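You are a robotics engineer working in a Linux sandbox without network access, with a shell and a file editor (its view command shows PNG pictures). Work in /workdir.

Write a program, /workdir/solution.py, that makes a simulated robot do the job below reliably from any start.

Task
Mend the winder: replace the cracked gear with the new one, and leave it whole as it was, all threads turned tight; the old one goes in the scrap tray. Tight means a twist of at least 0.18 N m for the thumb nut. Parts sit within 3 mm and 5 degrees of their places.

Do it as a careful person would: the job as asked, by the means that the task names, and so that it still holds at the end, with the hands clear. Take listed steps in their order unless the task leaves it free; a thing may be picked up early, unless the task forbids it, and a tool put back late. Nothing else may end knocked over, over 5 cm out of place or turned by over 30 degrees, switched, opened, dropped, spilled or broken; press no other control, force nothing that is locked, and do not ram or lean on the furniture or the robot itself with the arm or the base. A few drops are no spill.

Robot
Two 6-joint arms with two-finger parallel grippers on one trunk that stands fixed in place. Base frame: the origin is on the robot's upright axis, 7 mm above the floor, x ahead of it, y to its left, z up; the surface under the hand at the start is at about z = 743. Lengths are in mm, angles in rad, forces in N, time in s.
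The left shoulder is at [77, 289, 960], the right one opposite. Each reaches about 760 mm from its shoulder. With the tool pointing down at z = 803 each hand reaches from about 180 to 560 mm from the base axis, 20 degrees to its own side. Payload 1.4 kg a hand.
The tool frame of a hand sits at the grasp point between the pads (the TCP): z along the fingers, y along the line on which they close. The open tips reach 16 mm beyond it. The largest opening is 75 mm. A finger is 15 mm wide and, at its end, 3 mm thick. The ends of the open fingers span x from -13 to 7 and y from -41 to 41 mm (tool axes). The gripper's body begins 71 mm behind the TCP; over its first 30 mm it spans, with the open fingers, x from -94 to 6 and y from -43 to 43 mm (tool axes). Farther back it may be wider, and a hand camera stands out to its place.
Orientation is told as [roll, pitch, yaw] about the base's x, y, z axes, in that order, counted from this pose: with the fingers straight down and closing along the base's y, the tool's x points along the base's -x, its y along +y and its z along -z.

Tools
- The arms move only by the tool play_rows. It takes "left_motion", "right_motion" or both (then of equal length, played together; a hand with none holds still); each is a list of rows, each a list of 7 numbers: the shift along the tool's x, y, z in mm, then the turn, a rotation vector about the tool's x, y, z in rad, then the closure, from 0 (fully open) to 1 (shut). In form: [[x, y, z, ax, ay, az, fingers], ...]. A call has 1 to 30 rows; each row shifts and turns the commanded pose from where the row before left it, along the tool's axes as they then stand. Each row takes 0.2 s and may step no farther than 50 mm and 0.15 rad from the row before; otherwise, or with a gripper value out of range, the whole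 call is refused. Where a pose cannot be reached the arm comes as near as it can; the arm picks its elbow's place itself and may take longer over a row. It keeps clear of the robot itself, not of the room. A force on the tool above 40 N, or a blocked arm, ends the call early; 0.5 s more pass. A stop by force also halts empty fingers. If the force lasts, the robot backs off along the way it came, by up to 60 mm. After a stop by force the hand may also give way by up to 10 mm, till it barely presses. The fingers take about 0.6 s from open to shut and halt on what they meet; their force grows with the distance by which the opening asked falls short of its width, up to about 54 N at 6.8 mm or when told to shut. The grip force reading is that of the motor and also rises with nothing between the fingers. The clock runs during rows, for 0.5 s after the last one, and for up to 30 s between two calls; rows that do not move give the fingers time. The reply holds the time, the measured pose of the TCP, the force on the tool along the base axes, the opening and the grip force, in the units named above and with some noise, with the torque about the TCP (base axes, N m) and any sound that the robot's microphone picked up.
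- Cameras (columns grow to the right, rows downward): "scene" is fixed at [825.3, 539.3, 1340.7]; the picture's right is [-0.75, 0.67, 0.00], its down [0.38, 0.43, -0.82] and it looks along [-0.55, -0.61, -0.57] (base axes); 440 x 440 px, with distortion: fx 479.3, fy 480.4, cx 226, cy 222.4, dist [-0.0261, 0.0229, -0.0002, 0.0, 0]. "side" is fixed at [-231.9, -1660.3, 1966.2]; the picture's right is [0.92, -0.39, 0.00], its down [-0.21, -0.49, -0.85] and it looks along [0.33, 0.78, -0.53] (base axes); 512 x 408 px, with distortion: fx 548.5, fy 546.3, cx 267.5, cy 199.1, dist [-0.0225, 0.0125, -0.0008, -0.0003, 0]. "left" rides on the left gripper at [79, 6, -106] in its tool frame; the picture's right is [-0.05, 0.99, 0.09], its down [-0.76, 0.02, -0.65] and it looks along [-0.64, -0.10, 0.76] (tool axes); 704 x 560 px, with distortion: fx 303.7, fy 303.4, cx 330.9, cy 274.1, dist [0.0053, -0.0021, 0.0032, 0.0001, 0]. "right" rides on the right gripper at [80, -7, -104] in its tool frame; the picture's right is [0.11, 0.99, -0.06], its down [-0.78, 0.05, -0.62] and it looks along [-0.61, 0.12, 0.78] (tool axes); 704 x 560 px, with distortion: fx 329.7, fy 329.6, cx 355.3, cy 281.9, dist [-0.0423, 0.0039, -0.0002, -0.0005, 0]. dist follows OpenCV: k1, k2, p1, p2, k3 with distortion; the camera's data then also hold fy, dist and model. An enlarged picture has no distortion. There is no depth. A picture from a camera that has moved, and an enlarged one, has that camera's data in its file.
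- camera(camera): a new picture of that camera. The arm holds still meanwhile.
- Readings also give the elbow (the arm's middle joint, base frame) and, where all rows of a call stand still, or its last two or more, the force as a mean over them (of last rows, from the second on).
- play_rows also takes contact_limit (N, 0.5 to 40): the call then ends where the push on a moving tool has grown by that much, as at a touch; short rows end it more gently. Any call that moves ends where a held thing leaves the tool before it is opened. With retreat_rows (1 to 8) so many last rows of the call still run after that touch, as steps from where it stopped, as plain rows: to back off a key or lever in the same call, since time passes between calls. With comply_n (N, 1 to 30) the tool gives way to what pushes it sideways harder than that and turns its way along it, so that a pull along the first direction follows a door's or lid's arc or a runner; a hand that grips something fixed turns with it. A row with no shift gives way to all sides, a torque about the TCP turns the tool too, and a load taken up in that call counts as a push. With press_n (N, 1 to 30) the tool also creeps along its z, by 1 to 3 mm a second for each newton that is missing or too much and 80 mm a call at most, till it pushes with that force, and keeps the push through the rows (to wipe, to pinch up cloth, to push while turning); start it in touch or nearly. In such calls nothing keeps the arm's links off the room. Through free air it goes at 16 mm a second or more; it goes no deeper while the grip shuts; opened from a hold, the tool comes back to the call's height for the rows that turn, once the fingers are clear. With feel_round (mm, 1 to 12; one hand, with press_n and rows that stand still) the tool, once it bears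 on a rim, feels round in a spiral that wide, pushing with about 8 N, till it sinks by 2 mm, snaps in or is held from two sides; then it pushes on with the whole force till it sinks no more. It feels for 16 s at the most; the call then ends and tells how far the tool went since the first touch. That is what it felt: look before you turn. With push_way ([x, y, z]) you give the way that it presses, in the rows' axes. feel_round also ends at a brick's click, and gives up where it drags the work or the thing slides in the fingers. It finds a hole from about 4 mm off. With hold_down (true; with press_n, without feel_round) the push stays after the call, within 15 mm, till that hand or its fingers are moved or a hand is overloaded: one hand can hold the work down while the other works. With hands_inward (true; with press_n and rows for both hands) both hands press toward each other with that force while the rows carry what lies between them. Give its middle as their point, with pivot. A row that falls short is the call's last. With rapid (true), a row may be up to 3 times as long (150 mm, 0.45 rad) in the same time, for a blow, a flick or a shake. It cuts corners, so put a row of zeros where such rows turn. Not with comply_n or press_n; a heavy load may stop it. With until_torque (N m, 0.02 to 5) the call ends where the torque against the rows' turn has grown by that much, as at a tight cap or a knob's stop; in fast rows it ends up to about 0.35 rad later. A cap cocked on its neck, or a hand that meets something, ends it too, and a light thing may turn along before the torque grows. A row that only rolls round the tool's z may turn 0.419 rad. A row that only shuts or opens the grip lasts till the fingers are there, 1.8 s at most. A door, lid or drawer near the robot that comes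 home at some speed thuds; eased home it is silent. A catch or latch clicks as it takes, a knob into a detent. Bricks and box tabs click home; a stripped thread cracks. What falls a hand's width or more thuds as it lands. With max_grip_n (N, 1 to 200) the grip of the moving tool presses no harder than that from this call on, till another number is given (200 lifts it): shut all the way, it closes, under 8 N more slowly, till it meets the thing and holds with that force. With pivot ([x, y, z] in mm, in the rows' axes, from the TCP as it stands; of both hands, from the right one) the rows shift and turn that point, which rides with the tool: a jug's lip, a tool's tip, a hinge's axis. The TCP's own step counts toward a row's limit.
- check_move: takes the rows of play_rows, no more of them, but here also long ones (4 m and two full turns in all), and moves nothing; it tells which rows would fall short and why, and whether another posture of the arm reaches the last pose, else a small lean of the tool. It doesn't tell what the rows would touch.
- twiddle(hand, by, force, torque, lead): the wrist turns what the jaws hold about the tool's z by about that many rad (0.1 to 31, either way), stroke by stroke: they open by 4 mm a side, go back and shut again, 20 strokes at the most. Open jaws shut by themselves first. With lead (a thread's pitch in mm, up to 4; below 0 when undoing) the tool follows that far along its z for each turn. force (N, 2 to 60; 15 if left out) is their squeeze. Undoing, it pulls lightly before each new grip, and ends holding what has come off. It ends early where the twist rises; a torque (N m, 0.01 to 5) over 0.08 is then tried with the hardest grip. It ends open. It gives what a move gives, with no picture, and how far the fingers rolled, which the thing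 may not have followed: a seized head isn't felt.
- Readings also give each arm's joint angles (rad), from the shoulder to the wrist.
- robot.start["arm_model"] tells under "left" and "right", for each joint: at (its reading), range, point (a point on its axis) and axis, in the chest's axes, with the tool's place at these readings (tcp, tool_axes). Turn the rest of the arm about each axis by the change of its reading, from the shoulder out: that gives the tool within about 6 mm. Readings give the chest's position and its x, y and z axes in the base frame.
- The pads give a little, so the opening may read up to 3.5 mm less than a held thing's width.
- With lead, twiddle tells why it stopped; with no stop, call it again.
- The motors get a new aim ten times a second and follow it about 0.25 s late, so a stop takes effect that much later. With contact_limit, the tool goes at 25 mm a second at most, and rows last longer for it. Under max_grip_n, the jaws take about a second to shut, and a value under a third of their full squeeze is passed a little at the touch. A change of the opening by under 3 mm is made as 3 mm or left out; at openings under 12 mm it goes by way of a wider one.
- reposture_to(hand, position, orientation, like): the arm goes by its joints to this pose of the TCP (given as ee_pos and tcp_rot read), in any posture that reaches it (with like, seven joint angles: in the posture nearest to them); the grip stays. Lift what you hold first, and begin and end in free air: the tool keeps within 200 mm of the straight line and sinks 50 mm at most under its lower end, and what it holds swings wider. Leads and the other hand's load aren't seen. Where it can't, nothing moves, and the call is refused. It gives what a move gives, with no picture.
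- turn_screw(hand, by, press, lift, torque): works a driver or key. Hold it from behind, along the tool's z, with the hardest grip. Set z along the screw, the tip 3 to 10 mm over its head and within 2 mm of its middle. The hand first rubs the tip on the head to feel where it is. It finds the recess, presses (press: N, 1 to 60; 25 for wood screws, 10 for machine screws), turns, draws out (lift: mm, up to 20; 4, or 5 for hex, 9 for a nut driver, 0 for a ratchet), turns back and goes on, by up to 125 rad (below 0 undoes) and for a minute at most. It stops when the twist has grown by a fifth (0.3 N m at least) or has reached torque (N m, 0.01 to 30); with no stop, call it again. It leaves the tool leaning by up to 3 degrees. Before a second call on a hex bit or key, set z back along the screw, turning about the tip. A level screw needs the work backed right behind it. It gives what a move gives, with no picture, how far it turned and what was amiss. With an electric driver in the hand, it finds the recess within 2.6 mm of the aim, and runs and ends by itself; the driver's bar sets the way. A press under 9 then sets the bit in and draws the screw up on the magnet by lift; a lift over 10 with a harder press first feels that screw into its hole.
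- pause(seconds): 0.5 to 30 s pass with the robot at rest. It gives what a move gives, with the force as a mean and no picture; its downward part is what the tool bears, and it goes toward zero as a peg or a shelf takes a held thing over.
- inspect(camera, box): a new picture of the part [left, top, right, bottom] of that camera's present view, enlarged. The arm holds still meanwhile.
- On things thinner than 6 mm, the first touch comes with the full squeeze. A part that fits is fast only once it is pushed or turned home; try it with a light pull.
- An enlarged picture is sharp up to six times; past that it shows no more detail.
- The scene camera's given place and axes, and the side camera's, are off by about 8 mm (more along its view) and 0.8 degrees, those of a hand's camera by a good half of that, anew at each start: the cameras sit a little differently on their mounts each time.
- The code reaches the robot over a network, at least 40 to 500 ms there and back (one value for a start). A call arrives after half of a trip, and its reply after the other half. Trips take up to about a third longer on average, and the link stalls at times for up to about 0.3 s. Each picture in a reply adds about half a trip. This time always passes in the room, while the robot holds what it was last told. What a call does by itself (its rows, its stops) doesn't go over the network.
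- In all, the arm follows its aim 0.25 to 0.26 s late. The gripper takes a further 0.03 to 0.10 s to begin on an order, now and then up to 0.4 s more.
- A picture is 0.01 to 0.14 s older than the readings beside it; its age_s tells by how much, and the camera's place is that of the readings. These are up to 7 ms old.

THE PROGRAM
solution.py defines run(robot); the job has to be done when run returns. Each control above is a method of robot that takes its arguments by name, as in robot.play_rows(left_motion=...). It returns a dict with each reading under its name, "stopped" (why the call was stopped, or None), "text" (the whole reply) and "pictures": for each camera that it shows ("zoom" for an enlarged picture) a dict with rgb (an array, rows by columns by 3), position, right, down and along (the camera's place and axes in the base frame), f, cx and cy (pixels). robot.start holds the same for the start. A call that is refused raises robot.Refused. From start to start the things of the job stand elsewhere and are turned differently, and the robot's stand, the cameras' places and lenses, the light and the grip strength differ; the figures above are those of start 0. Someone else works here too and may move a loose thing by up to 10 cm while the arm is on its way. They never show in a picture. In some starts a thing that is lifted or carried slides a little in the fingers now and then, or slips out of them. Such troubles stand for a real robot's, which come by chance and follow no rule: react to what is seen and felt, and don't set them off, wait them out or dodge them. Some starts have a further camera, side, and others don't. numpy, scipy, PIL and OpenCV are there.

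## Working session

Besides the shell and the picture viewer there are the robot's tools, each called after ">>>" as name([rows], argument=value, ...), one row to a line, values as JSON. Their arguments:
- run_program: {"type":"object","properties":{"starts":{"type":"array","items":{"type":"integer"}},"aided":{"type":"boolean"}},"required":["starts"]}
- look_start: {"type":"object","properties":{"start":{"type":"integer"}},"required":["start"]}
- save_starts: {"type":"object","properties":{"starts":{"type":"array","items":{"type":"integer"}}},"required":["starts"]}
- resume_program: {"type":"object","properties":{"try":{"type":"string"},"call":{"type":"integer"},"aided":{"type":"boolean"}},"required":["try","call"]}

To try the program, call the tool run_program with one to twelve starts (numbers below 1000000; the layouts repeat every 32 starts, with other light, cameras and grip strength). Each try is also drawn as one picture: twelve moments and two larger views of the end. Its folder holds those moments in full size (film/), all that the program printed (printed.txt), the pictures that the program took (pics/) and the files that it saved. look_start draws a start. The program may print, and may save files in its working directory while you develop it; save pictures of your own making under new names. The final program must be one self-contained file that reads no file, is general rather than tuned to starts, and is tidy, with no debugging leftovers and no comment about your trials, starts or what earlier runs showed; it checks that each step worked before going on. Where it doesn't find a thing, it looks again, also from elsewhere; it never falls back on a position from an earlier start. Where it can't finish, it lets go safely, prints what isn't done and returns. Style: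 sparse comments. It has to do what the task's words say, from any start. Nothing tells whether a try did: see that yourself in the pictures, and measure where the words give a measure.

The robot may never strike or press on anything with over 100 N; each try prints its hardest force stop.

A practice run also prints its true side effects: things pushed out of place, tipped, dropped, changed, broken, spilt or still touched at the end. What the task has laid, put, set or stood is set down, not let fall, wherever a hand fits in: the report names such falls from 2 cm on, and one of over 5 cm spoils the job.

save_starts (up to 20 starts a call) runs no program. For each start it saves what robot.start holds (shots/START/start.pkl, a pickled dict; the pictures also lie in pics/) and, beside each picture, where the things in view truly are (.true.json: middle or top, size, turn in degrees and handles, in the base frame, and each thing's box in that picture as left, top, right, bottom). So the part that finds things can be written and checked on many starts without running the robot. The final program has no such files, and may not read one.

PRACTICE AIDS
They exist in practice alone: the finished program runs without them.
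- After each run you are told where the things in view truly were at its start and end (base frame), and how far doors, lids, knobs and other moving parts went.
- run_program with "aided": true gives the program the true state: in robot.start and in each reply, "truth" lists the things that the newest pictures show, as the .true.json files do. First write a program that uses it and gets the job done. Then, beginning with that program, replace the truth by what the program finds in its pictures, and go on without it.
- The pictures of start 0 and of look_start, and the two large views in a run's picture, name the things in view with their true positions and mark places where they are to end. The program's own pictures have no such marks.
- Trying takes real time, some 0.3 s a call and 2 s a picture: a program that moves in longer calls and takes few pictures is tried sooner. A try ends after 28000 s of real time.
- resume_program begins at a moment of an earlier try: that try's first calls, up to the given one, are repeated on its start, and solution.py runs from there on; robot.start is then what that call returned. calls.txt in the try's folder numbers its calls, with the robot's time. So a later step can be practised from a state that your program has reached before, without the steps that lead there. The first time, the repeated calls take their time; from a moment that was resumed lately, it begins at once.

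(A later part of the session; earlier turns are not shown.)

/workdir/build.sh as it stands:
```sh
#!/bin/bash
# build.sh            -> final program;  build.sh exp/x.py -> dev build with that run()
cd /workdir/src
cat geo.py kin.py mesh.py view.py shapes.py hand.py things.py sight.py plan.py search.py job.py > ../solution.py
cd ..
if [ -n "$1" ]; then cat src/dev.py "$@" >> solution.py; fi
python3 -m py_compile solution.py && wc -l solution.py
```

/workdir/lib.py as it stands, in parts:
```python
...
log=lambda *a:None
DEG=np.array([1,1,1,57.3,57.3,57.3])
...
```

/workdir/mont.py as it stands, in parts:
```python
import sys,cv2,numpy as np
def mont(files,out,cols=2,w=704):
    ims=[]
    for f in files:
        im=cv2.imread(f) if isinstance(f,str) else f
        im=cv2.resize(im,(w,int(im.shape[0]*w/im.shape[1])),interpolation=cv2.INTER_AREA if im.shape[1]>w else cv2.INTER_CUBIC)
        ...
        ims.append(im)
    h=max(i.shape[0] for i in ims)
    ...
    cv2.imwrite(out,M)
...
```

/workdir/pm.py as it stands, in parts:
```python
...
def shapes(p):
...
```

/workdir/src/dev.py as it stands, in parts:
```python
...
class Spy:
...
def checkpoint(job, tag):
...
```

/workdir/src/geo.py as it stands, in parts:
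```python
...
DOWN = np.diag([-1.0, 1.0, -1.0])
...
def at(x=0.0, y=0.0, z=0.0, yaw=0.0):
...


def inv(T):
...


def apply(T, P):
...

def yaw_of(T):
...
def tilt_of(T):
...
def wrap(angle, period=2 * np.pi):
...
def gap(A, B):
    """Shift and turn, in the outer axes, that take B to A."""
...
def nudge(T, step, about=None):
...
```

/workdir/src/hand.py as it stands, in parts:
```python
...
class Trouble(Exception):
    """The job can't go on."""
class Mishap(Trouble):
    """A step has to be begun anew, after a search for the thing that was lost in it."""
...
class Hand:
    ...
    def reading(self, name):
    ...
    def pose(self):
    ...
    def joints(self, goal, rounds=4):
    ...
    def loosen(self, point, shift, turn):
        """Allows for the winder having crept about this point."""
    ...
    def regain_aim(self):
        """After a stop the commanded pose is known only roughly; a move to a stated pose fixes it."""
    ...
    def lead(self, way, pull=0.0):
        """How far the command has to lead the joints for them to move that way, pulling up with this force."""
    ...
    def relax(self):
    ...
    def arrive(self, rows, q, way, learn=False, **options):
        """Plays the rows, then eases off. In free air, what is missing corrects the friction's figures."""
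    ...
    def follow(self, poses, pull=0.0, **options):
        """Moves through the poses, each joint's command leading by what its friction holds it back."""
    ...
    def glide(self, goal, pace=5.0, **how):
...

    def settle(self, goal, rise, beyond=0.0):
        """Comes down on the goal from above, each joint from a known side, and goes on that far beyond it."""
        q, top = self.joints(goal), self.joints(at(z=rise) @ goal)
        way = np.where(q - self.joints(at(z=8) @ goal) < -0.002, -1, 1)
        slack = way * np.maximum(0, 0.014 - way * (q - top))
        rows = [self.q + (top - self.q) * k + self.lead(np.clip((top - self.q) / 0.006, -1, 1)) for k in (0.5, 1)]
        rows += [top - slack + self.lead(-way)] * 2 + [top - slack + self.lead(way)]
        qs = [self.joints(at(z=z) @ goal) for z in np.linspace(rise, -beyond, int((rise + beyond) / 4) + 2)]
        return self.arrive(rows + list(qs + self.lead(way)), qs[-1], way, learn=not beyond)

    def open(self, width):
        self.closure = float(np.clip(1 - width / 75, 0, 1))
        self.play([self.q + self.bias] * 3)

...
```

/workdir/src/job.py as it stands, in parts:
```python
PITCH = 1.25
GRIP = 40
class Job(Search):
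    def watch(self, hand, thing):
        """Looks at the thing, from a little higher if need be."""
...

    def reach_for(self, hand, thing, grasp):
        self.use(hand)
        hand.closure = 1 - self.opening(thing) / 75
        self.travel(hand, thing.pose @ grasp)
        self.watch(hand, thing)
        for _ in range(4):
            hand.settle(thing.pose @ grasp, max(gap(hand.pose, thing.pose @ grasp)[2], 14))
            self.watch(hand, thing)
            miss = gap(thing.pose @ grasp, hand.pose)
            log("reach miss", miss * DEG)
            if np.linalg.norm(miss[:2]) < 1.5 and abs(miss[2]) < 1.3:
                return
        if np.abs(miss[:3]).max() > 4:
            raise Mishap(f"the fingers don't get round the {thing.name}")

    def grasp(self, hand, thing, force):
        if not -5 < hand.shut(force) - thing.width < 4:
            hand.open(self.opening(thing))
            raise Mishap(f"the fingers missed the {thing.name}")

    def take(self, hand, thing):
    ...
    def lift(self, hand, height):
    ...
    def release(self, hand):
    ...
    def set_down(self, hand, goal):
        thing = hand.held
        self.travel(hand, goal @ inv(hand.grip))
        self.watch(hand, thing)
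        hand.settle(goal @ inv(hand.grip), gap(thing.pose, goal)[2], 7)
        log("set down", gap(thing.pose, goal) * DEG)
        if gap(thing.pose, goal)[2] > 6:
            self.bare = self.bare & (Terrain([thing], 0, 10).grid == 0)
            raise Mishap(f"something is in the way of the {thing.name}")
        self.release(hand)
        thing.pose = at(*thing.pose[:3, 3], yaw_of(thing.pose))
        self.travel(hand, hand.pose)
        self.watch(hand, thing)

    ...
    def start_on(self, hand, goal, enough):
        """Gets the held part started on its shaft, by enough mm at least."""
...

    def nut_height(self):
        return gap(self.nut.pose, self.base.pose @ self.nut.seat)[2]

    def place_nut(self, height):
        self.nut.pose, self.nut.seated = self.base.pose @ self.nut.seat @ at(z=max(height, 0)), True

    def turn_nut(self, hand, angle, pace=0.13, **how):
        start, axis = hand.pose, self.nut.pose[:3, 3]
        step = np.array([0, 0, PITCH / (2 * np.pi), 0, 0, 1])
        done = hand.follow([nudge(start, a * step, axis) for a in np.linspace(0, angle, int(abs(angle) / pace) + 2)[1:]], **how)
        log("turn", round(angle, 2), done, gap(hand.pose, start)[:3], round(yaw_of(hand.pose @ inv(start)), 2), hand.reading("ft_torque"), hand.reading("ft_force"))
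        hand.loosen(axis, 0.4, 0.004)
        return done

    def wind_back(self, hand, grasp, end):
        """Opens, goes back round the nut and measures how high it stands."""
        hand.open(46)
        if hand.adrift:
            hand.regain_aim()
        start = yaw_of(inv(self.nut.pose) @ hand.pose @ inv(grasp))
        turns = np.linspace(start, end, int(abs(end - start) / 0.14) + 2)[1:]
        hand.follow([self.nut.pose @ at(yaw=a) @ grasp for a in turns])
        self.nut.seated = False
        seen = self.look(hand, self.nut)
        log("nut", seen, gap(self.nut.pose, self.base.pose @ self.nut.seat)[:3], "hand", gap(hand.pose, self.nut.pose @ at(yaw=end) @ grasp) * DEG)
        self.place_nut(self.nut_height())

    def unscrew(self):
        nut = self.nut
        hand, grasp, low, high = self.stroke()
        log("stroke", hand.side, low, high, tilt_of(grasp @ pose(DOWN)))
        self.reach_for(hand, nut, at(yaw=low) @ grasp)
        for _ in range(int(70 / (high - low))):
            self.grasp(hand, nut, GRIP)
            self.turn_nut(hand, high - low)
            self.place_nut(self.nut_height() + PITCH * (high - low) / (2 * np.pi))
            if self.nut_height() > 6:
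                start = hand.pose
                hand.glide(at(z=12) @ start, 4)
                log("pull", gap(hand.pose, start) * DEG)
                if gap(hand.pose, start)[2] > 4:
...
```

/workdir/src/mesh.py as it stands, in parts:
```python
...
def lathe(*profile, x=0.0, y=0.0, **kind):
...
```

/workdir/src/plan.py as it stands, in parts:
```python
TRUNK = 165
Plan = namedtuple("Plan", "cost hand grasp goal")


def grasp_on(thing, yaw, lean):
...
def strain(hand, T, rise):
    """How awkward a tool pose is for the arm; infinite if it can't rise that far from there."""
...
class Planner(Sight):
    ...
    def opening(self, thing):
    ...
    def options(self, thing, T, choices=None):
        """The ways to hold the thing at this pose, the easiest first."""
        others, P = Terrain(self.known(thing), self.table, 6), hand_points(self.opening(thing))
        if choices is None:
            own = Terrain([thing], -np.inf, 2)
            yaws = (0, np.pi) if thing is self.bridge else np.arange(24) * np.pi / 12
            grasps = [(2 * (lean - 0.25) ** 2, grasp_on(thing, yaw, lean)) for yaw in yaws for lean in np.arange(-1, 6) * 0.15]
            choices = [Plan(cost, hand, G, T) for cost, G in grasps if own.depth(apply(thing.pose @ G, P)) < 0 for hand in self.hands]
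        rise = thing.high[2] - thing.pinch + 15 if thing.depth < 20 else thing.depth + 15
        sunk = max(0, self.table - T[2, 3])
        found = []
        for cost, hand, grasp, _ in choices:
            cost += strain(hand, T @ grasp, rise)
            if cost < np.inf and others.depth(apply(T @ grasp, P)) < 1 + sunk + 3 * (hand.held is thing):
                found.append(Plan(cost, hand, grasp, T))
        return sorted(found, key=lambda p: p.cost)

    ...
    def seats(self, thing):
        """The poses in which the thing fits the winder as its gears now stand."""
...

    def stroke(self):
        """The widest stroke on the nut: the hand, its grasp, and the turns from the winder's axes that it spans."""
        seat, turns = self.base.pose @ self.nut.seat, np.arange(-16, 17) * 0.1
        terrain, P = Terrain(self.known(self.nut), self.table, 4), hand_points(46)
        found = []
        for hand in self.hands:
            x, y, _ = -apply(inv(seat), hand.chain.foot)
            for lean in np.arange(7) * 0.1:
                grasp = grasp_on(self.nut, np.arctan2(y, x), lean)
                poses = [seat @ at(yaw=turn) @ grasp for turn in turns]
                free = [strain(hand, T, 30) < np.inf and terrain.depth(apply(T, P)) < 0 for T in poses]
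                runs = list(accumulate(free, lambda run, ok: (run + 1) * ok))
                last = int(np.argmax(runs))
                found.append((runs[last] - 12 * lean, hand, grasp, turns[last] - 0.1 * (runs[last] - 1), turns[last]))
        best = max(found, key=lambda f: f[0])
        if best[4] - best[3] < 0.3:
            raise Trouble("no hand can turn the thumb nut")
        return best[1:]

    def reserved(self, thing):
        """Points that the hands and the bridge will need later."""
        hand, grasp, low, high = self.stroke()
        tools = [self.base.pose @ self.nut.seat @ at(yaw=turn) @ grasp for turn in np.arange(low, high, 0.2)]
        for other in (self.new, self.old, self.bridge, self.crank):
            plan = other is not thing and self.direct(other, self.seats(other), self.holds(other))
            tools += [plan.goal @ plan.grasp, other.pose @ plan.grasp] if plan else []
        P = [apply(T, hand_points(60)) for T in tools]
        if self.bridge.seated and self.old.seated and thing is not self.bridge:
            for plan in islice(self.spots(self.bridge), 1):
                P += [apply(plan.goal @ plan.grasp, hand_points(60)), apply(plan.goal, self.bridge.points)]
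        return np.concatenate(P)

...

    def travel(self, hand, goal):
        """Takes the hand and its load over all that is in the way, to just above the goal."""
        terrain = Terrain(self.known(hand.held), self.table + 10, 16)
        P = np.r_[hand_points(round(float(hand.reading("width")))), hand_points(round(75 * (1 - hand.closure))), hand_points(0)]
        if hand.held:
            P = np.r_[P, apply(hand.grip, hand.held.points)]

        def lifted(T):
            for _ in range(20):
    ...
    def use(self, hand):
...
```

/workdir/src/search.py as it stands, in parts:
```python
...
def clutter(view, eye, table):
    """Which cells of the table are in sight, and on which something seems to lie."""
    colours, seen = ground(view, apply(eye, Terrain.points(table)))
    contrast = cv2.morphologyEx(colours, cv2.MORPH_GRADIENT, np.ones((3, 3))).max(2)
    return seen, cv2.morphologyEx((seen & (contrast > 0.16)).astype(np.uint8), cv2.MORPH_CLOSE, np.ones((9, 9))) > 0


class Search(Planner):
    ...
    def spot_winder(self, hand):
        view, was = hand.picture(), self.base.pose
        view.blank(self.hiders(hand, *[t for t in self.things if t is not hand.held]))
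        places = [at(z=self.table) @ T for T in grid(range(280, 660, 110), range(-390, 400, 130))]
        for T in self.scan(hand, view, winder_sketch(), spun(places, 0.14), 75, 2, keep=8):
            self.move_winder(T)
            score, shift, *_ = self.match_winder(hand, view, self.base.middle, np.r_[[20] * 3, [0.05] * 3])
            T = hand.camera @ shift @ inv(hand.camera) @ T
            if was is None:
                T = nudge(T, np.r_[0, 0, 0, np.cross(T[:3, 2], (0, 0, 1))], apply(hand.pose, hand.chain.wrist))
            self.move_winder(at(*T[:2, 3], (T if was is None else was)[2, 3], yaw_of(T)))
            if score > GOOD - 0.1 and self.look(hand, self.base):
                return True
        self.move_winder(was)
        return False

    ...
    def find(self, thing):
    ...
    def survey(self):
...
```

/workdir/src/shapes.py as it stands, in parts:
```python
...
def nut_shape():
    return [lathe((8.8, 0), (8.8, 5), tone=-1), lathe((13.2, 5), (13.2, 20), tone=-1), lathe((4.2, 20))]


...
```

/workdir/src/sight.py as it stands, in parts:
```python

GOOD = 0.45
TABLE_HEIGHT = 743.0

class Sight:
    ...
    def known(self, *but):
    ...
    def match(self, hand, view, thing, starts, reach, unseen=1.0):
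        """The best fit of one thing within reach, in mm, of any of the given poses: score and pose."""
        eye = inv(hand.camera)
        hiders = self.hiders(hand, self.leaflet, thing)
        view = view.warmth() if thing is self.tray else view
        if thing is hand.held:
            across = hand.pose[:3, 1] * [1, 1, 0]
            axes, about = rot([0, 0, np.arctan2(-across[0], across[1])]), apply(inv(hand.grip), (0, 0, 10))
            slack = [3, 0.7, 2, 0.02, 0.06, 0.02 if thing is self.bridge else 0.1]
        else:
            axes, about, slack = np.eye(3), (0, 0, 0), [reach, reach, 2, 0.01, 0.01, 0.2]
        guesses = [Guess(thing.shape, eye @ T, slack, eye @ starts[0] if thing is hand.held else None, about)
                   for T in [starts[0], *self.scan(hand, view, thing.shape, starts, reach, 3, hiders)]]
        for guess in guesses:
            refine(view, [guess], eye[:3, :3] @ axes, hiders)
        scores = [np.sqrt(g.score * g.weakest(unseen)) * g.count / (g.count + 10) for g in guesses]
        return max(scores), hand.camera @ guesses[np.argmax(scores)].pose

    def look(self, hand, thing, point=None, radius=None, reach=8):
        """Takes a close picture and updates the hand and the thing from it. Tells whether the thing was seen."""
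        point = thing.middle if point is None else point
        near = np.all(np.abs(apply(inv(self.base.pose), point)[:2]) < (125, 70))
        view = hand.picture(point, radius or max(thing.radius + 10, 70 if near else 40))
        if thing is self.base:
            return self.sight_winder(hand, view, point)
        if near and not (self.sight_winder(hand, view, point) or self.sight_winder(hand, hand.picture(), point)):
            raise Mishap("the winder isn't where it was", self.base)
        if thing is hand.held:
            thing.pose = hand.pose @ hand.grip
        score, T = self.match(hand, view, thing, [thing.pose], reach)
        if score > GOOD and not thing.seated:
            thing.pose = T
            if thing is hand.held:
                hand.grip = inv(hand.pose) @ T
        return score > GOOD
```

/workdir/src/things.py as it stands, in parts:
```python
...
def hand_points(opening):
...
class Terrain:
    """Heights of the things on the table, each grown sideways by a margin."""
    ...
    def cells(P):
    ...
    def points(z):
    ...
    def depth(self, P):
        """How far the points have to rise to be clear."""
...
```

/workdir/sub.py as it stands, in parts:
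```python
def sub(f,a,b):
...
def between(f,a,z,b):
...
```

View /tmp/m.png

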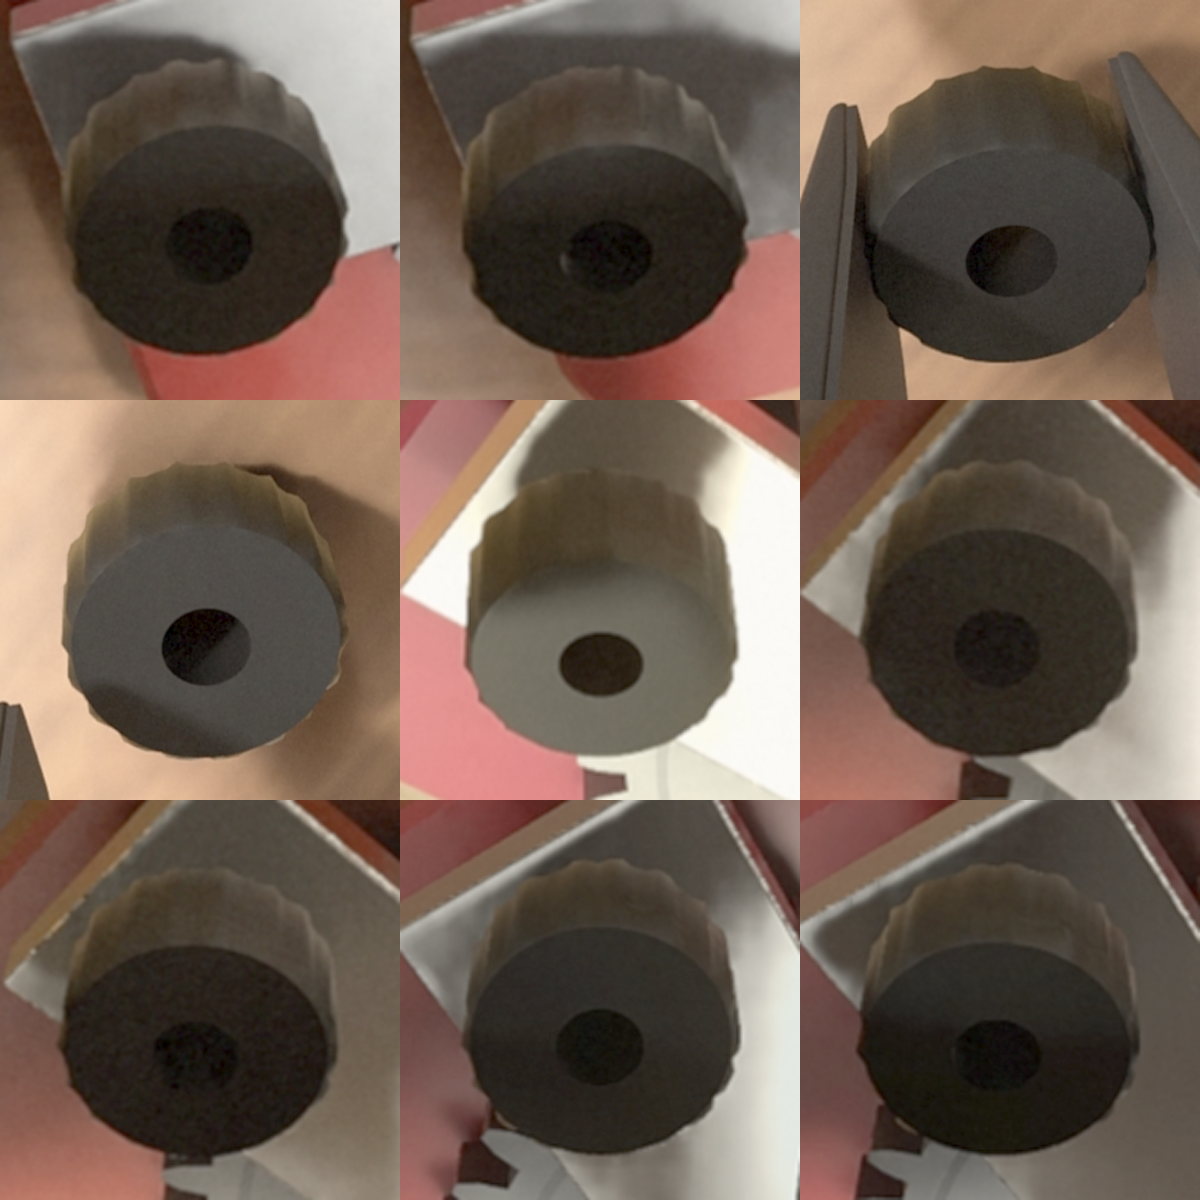

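```bash
cd /workdir && cat > /tmp/ed.py <<'E'
from sub import *
sub('src/shapes.py','''    return [lathe((8.8, 0), (8.8, 5), tone=-1), lathe((13.2, 5), (13.2, 20), tone=-1), lathe((4.2, 20))]''',
'''    return [lathe((8.8, 0), (8.8, 8.5), tone=-1), lathe((13.7, 8.5), (13.7, 18.5), (13, 20), tone=-1, creased=False),
            lathe((13, 20)), lathe((4.35, 20))]''')
sub('src/sight.py','GOOD = 0.45\n','GOOD, FAIR = 0.45, 0.35\n')
sub('src/sight.py','''        if score > GOOD and not thing.seated:''','''        seen = score > (GOOD if thing is self.tray else FAIR)
        if seen and not thing.seated:''')
sub('src/sight.py','''        return score > GOOD\n''','''        return seen\n''')
s=open('/workdir/src/search.py').read().replace('GOOD - 0.1','FAIR');open('/workdir/src/search.py','w').write(s)
between('src/hand.py','    def settle(','    def open(','''    def settle(self, goal, rise, beyond=0.0, push=0.0):
        """Comes down on the goal from above, each joint from a known side; then goes on beyond it, or pushes."""
        q, top = self.joints(goal), self.joints(at(z=rise) @ goal)
        way = np.where(q - self.joints(at(z=8) @ goal) < -0.002, -1, 1)
        slack = way * np.maximum(0, 0.014 - way * (q - top))
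        rows = [self.q + (top - self.q) * k + self.lead(np.clip((top - self.q) / 0.006, -1, 1)) for k in (0.5, 1)]
        rows += [top - slack + self.lead(-way)] * 2 + [top - slack + self.lead(way)]
        qs = [self.joints(at(z=z) @ goal) for z in np.linspace(rise, -beyond, int((rise + beyond) / 4) + 2)]
        rows += list(qs + self.lead(way)) + [qs[-1] + self.lead(way, -f) for f in np.arange(push, 0, -1.5)[::-1]]
        return self.arrive(rows, qs[-1], way, learn=not (beyond or push))

''')
between('src/plan.py','    def stroke(','    def reserved(','''    def span(self, hand, grasp, terrain):
        """The widest turn that the hand can make on the thumb nut with this grasp."""
        seat, turns, P = self.base.pose @ self.nut.seat, np.arange(-16, 17) * 0.1, hand_points(46)
        x, y, _ = -apply(inv(seat), hand.chain.foot)
        grasp = at(yaw=np.arctan2(y, x) - yaw_of(grasp @ pose(DOWN))) @ grasp
        poses = [seat @ at(yaw=turn) @ grasp for turn in turns]
        free = [strain(hand, T, 30) < np.inf and terrain.depth(apply(T, P)) < 0 for T in poses]
        runs = list(accumulate(free, lambda run, ok: (run + 1) * ok))
        last = int(np.argmax(runs))
        return Stroke(hand, grasp, turns[last] - 0.1 * (runs[last] - 1), turns[last])

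    def stroke(self):
        terrain = Terrain(self.known(self.nut), self.table, 4)
        held = [(hand, inv(hand.grip)) for hand in self.hands if hand.held is self.nut]
        grasps = held or [(hand, grasp_on(self.nut, 0, 0.1 * k)) for hand in self.hands for k in range(7)]
        best = max((self.span(*g, terrain) for g in grasps), key=lambda s: s.high - s.low - 1.2 * tilt_of(s.grasp @ pose(DOWN)))
        if best.high - best.low < (0 if held else 0.3):
            raise Trouble("no hand can turn the thumb nut")
        return best

''')
sub('src/plan.py','Plan = namedtuple("Plan", "cost hand grasp goal")\n','Plan = namedtuple("Plan", "cost hand grasp goal")\nStroke = namedtuple("Stroke", "hand grasp low high")\n')
between('src/plan.py','''        found = []
        for yaw in yaw_of(self.base.pose)''','    def travel(','''        yaws, costs = yaw_of(self.base.pose) + np.arange(48) * np.pi / 24, []
        for yaw in yaws:
            u, v = np.moveaxis(Terrain.cells(places[:, None] + apply(at(yaw=yaw), thing.points[::5])), 2, 0)
            room = bare[v, u].min(1)
            cost = np.linalg.norm((places - near)[:, :2], axis=1) / 500 + 4 / (room + 1) + 5 / (spare[v, u].min(1) + 3)
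            for own, hand, grasp, _ in choices:
                x, y, _ = (places + apply(at(yaw=yaw) @ grasp, hand.chain.wrist) - hand.chain.foot).T
                spin = wrap(yaw + yaw_of(grasp @ pose(DOWN)) - np.arctan2(y, x))
                costs.append(np.where(room > 6, cost + own + 0.06 * spin ** 2 + (np.hypot(x, y) / 500 - 0.66) ** 2, np.inf))
        costs = np.reshape(costs, (len(yaws), len(choices), len(places)))
        order = np.argsort(costs, None)[:np.isfinite(costs).sum()]
        ranks = np.unique(np.geomspace(100, 100 + costs.size, 4000).astype(int)) - 100
        for batch in np.array_split(order[ranks[ranks < len(order)]], 20):
            plans = []
            for i, j, k in zip(*np.unravel_index(batch, costs.shape)):
                (_, hand, grasp, _), spot = choices[j], at(*places[k], yaws[i])
                if terrain.depth(apply(spot @ grasp, P)) < 0:
                    plans.append(Plan(costs[i, j, k] + strain(hand, spot @ grasp, 60), hand, grasp, spot))
            yield from sorted([p for p in plans if p.cost < np.inf], key=lambda p: p.cost)[:1]

''')
between('src/job.py','    def reach_for(','    def grasp(','''    def reach_for(self, hand, thing, grasp):
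        self.use(hand)
        hand.closure = 1 - self.opening(thing) / 75
        self.travel(hand, thing.pose @ grasp)
        self.close_in(hand, thing, grasp)

    def close_in(self, hand, thing, grasp, slack=1.5):
        for k in range(5):
            self.watch(hand, thing)
            miss = gap(hand.pose, thing.pose @ grasp)
            log("reach miss", miss * DEG)
            if max(np.linalg.norm(miss[:2]), abs(miss[2])) < slack + 0.15 * k * k:
                return
            hand.settle(thing.pose @ grasp, max(miss[2], 12))
        raise Mishap(f"the fingers don't get round the {thing.name}")

''')
sub('src/job.py','''        hand.settle(goal @ inv(hand.grip), gap(thing.pose, goal)[2], 7)
        log("set down", gap(thing.pose, goal) * DEG)''','''        hand.settle(at(z=1) @ goal @ inv(hand.grip), gap(thing.pose, goal)[2], push=5)
        log("set down", gap(thing.pose, goal) * DEG)
        self.watch(hand, thing)''')
between('src/job.py','    def nut_height(',None,'''    def nut_height(self):
        return gap(self.nut.pose, self.base.pose @ self.nut.seat)[2]

    def turn_nut(self, hand, angle, pace=0.13, pitch=PITCH, **how):
        """Takes the hand round the stud, along the thread. Tells whether it went all the way."""
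        start, axis = hand.pose, apply(self.base.pose, self.nut.seat[:3, 3])
        step = np.array([0, 0, pitch / (2 * np.pi), 0, 0, 1])
        done = hand.follow([nudge(start, a * step, axis) for a in np.linspace(0, angle, int(abs(angle) / pace) + 2)[1:]], **how)
        log("turn", round(angle, 2), done, gap(hand.pose, start)[:3], round(yaw_of(hand.pose @ inv(start)), 3), hand.reading("ft_torque"), hand.reading("ft_force"))
        hand.loosen(axis, 0.3, 0.003)
        return done

    def wind_back(self, hand, grasp, end):
        """Opens and goes back round the nut for a new stroke."""
        hand.open(46)
        if hand.adrift:
            hand.regain_aim()
        self.turn_nut(hand, end - yaw_of(inv(self.nut.pose) @ hand.pose @ inv(grasp)), 0.14, 0)
        self.close_in(hand, self.nut, at(yaw=end) @ grasp, 2.2)

    def unscrew(self):
        nut = self.nut
        hand, grasp, low, high = self.stroke()
        log("stroke", hand.side, low, high, tilt_of(grasp @ pose(DOWN)))
        self.reach_for(hand, nut, at(yaw=low) @ grasp)
        for _ in range(int(70 / (high - low))):
            self.grasp(hand, nut, GRIP)
            self.turn_nut(hand, high - low)
            nut.pose = nut.pose @ at(z=PITCH * (high - low) / (2 * np.pi))
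            if self.nut_height() > 6.3:
                start = hand.pose
                hand.glide(at(z=12) @ start, 4)
                log("pull", gap(hand.pose, start) * DEG)
                if gap(hand.pose, start)[2] > 4:
                    nut.pose = hand.pose @ inv(start) @ nut.pose
                    self.take(hand, nut)
                    self.lift(hand, 14)
                    return self.watch(hand, nut)
                hand.relax()
            self.wind_back(hand, grasp, low)
        raise Trouble("the thumb nut doesn't come off")

    def start_nut(self, hand, _):
        nut = self.nut
        _, grasp, low, high = self.stroke()
        hand.grip = inv(grasp)
        self.start_on(hand, self.base.pose @ nut.seat @ at(yaw=high), 0.6)
        self.turn_nut(hand, low - high, pull=-2)
        self.watch(hand, nut)
        self.release(hand)
        nut.pose, nut.seated = self.base.pose @ nut.seat @ at(z=self.nut_height()), True

    def run_down(self):
        nut = self.nut
        hand, grasp, low, high = self.stroke()
        self.reach_for(hand, nut, at(yaw=high) @ grasp)
        for _ in range(int(70 / (high - low))):
            if self.nut_height() < 1.2:
                return
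            self.grasp(hand, nut, 10)
            self.turn_nut(hand, low - high, pull=-1, until_torque=0.1)
            self.wind_back(hand, grasp, high)
            log("NUT HEIGHT", self.nut_height())
        raise Trouble("the thumb nut doesn't run down")

    def persist(self, step, *things):
        for attempt in range(7):
            try:
                for thing in self.things:
                    if thing.lost:
                        self.find(thing)
                return step(*things)
            except Mishap as mishap:
                log("MISHAP", mishap)
                if attempt == 3:
                    raise
''')
sub('src/sight.py','''        if seen and not thing.seated:
            thing.pose = T
            if thing is hand.held:
                hand.grip = inv(hand.pose) @ T
''','''        if seen and not thing.seated:
            thing.pose = T
            if thing is hand.held:
                hand.grip = inv(hand.pose) @ T
        elif seen and thing is self.nut:
            thing.pose = thing.pose @ at(z=gap(T, thing.pose)[2])
''')
sub('src/sight.py','''        else:
            axes, about, slack = np.eye(3), (0, 0, 0), [reach, reach, 2, 0.01, 0.01, 0.2]''','''        else:
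            axes, about, slack = np.eye(3), (0, 0, 0), [*[0.4 if thing.seated else reach] * 2, 2, 0.01, 0.01, 0.2]''')
E
./py /tmp/ed.py
cat > exp/e13.py <<'E'
import traceback
def run(robot):
    job = Job(Spy(robot))
    try:
        job.survey(); checkpoint(job, 'survey')
        P = job.persist
        P(job.park, job.cone); P(job.park, job.crank); checkpoint(job, 'crank off')
        P(job.unscrew); checkpoint(job, 'nut off'); P(job.park, job.nut); checkpoint(job, 'nut parked')
        P(job.park, job.bridge); P(job.scrap_old); checkpoint(job, 'scrapped')
        P(job.refit, job.new); checkpoint(job, 'gear in')
        P(job.refit, job.bridge); checkpoint(job, 'bridge in')
        P(job.bring, job.nut, job.seats(job.nut), job.start_nut); checkpoint(job, 'nut started')
        P(job.run_down); checkpoint(job, 'nut down')
        P(job.refit, job.crank); checkpoint(job, 'crank in')
        P(job.refit, job.cone); checkpoint(job, 'cone in')
    except Exception: log('FAILED', traceback.format_exc()[-600:])
E
./build.sh exp/e13.py; cat exp/t_plan.py
```

```text
1605 solution.py
# offline: survey from run 15's pictures, then plan the whole job on true poses
from lib import *
ims=[]
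for st in map(int,sys.argv[2:]):
    d=rundir(15,st);B=bench(st);T=truth(st);Wt=wframe(T);t0=time.time()
    for s in snaps(d):
        if s['tag']!='wide':continue
        L=B.leaflet.pose;h=restore(B,s);B.leaflet.pose=L;h.picture=lambda:View(loadpic(d,s['call']));B.overview(h)
    for th in(B.new,B.tray):
        t=T[th.name];th.pose=B.base.pose@inv(Wt)@at(*t['centre'][:2],t['foot_top_z'][0],np.radians(t['yaw']))
    out=[f'{st} t{time.time()-t0:.0f}'];marks=[]
    def desc(p): return f"{p.hand.side[0]}{np.degrees(tilt_of(p.grasp@pose(DOWN))):.0f}/{p.cost:.1f}"
    def pick(thing,plan): out.append(thing.name[:6]+' '+desc(plan));plan.hand.held=thing;plan.hand.grip=inv(plan.grasp)
    def put(hand,goal,seated=False): hand.held.pose=goal;hand.held.seated=seated;marks.append(apply(goal,hand.held.points));hand.held=None
    B.pick=pick;B.set_down=B.scrap=put;B.fit=B.start_nut=lambda h,g:put(h,g,True)
    marks+=[apply(t.pose,t.points) for t in(B.new,B.tray,B.leaflet,B.base)]
    try:
        B.park(B.cone);B.park(B.crank);h,g,lo,hi=B.stroke();out.append(f'stroke {h.side[0]}{np.degrees(tilt_of(g@pose(DOWN))):.0f} {lo:.1f} {hi:.1f}')
        B.park(B.nut);B.park(B.bridge);B.scrap_old();B.refit(B.new);B.refit(B.bridge);B.refit(B.nut);B.refit(B.crank);B.refit(B.cone)
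    except Trouble as e: out.append('!!!'+str(e))
    print(' | '.join(out),f't{time.time()-t0:.0f}',flush=True)
    im=np.dstack([B.bare*120+B.top*60]*3).astype(np.uint8)
    for k,P in enumerate(marks):
        u,v=Terrain.cells(P).T;im[v,u]=[(0,0,255),(0,255,0),(255,0,0),(0,255,255),(255,0,255),(255,255,0)][k%6]
    cv2.imwrite(f'/tmp/p{st:02d}.png',im.transpose(1,0,2)[380:80:-1,700:150:-1])
```

```bash
cd /workdir && (./py exp/t_plan.py x 1 3 4 5 7 & ./py exp/t_plan.py x 10 12 13 14 15; wait) && ./py mont.py /tmp/m.png 3 500 /tmp/p0[13457].png /tmp/p1[02345].png
```

```text
1 t3 | cone r17/0.8 | crank r9/0.8 | stroke r0 -1.6 1.6 | thumb  r9/0.7 | bridge r17/1.5 | cracke r17/0.1 | new ge r17/0.2 | bridge r17/0.4 | thumb  r17/0.1 | crank r9/0.1 | cone r17/0.1 t13
10 t3 | cone r17/0.9 | crank r17/1.1 | stroke l0 -1.6 1.6 | thumb  l17/0.7 | bridge r9/1.3 | cracke r17/0.1 | new ge r17/0.1 | bridge r9/0.4 | thumb  l17/0.1 | crank r17/0.2 | cone r17/0.1 t14
3 t3 | cone r26/1.3 | crank r17/1.3 | stroke l11 -1.6 1.6 | thumb  l17/0.9 | bridge r17/1.6 | cracke l34/0.5 | new ge r26/0.2 | bridge r17/0.5 | thumb  l17/0.1 | crank r17/0.1 | cone r26/0.2 t12
12 t3 | cone r17/1.2 | crank r17/1.3 | stroke l0 -1.6 1.6 | thumb  l17/0.8 | bridge r9/1.5 | cracke r17/0.1 | new ge r26/0.4 | bridge r9/0.5 | thumb  l17/0.1 | crank r17/0.1 | cone r17/0.1 t13
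4 t3 | cone r17/1.0 | crank r26/1.2 | stroke l0 -1.6 1.6 | thumb  l9/0.9 | bridge r17/1.7 | cracke r17/0.1 | new ge r43/0.6 | bridge r17/0.5 | thumb  l9/0.1 | crank r26/0.2 | cone r17/0.1 t12
13 t3 | cone r17/1.1 | crank r17/1.0 | stroke l0 -1.6 1.6 | thumb  r17/0.8 | bridge r9/1.3 | cracke r17/0.1 | new ge r17/0.1 | bridge r9/0.4 | thumb  r17/0.1 | crank r17/0.1 | cone r17/0.1 t13
5 t3 | cone r17/0.6 | crank l26/0.7 | stroke l11 -1.5 1.5 | thumb  l17/0.6 | bridge r17/1.2 | cracke l26/0.2 | new ge r17/0.2 | bridge r17/0.2 | thumb  l17/0.1 | crank l17/0.1 | cone r17/0.1 t13
14 t3 | cone r17/1.0 | crank l17/0.8 | stroke l0 -1.6 1.6 | thumb  l17/0.7 | bridge r17/1.2 | cracke l26/0.2 | new ge r9/0.2 | bridge r9/0.2 | thumb  l17/0.1 | crank l17/0.1 | cone r17/0.1 t14
7 t3 | cone r17/0.9 | crank r9/1.0 | stroke l0 -1.6 1.6 | thumb  l17/0.8 | bridge r17/1.4 | cracke r17/0.1 | new ge r26/0.2 | bridge r17/0.3 | thumb  l17/0.1 | crank r9/0.2 | cone r17/0.1 t13
15 t3 | cone r17/0.9 | crank r17/0.8 | stroke l0 -1.6 1.6 | thumb  l17/0.5 | bridge l17/1.2 | cracke l34/0.3 | new ge r17/0.1 | bridge l17/0.2 | thumb  l17/0.1 | crank r17/0.1 | cone r17/0.1 t13
```

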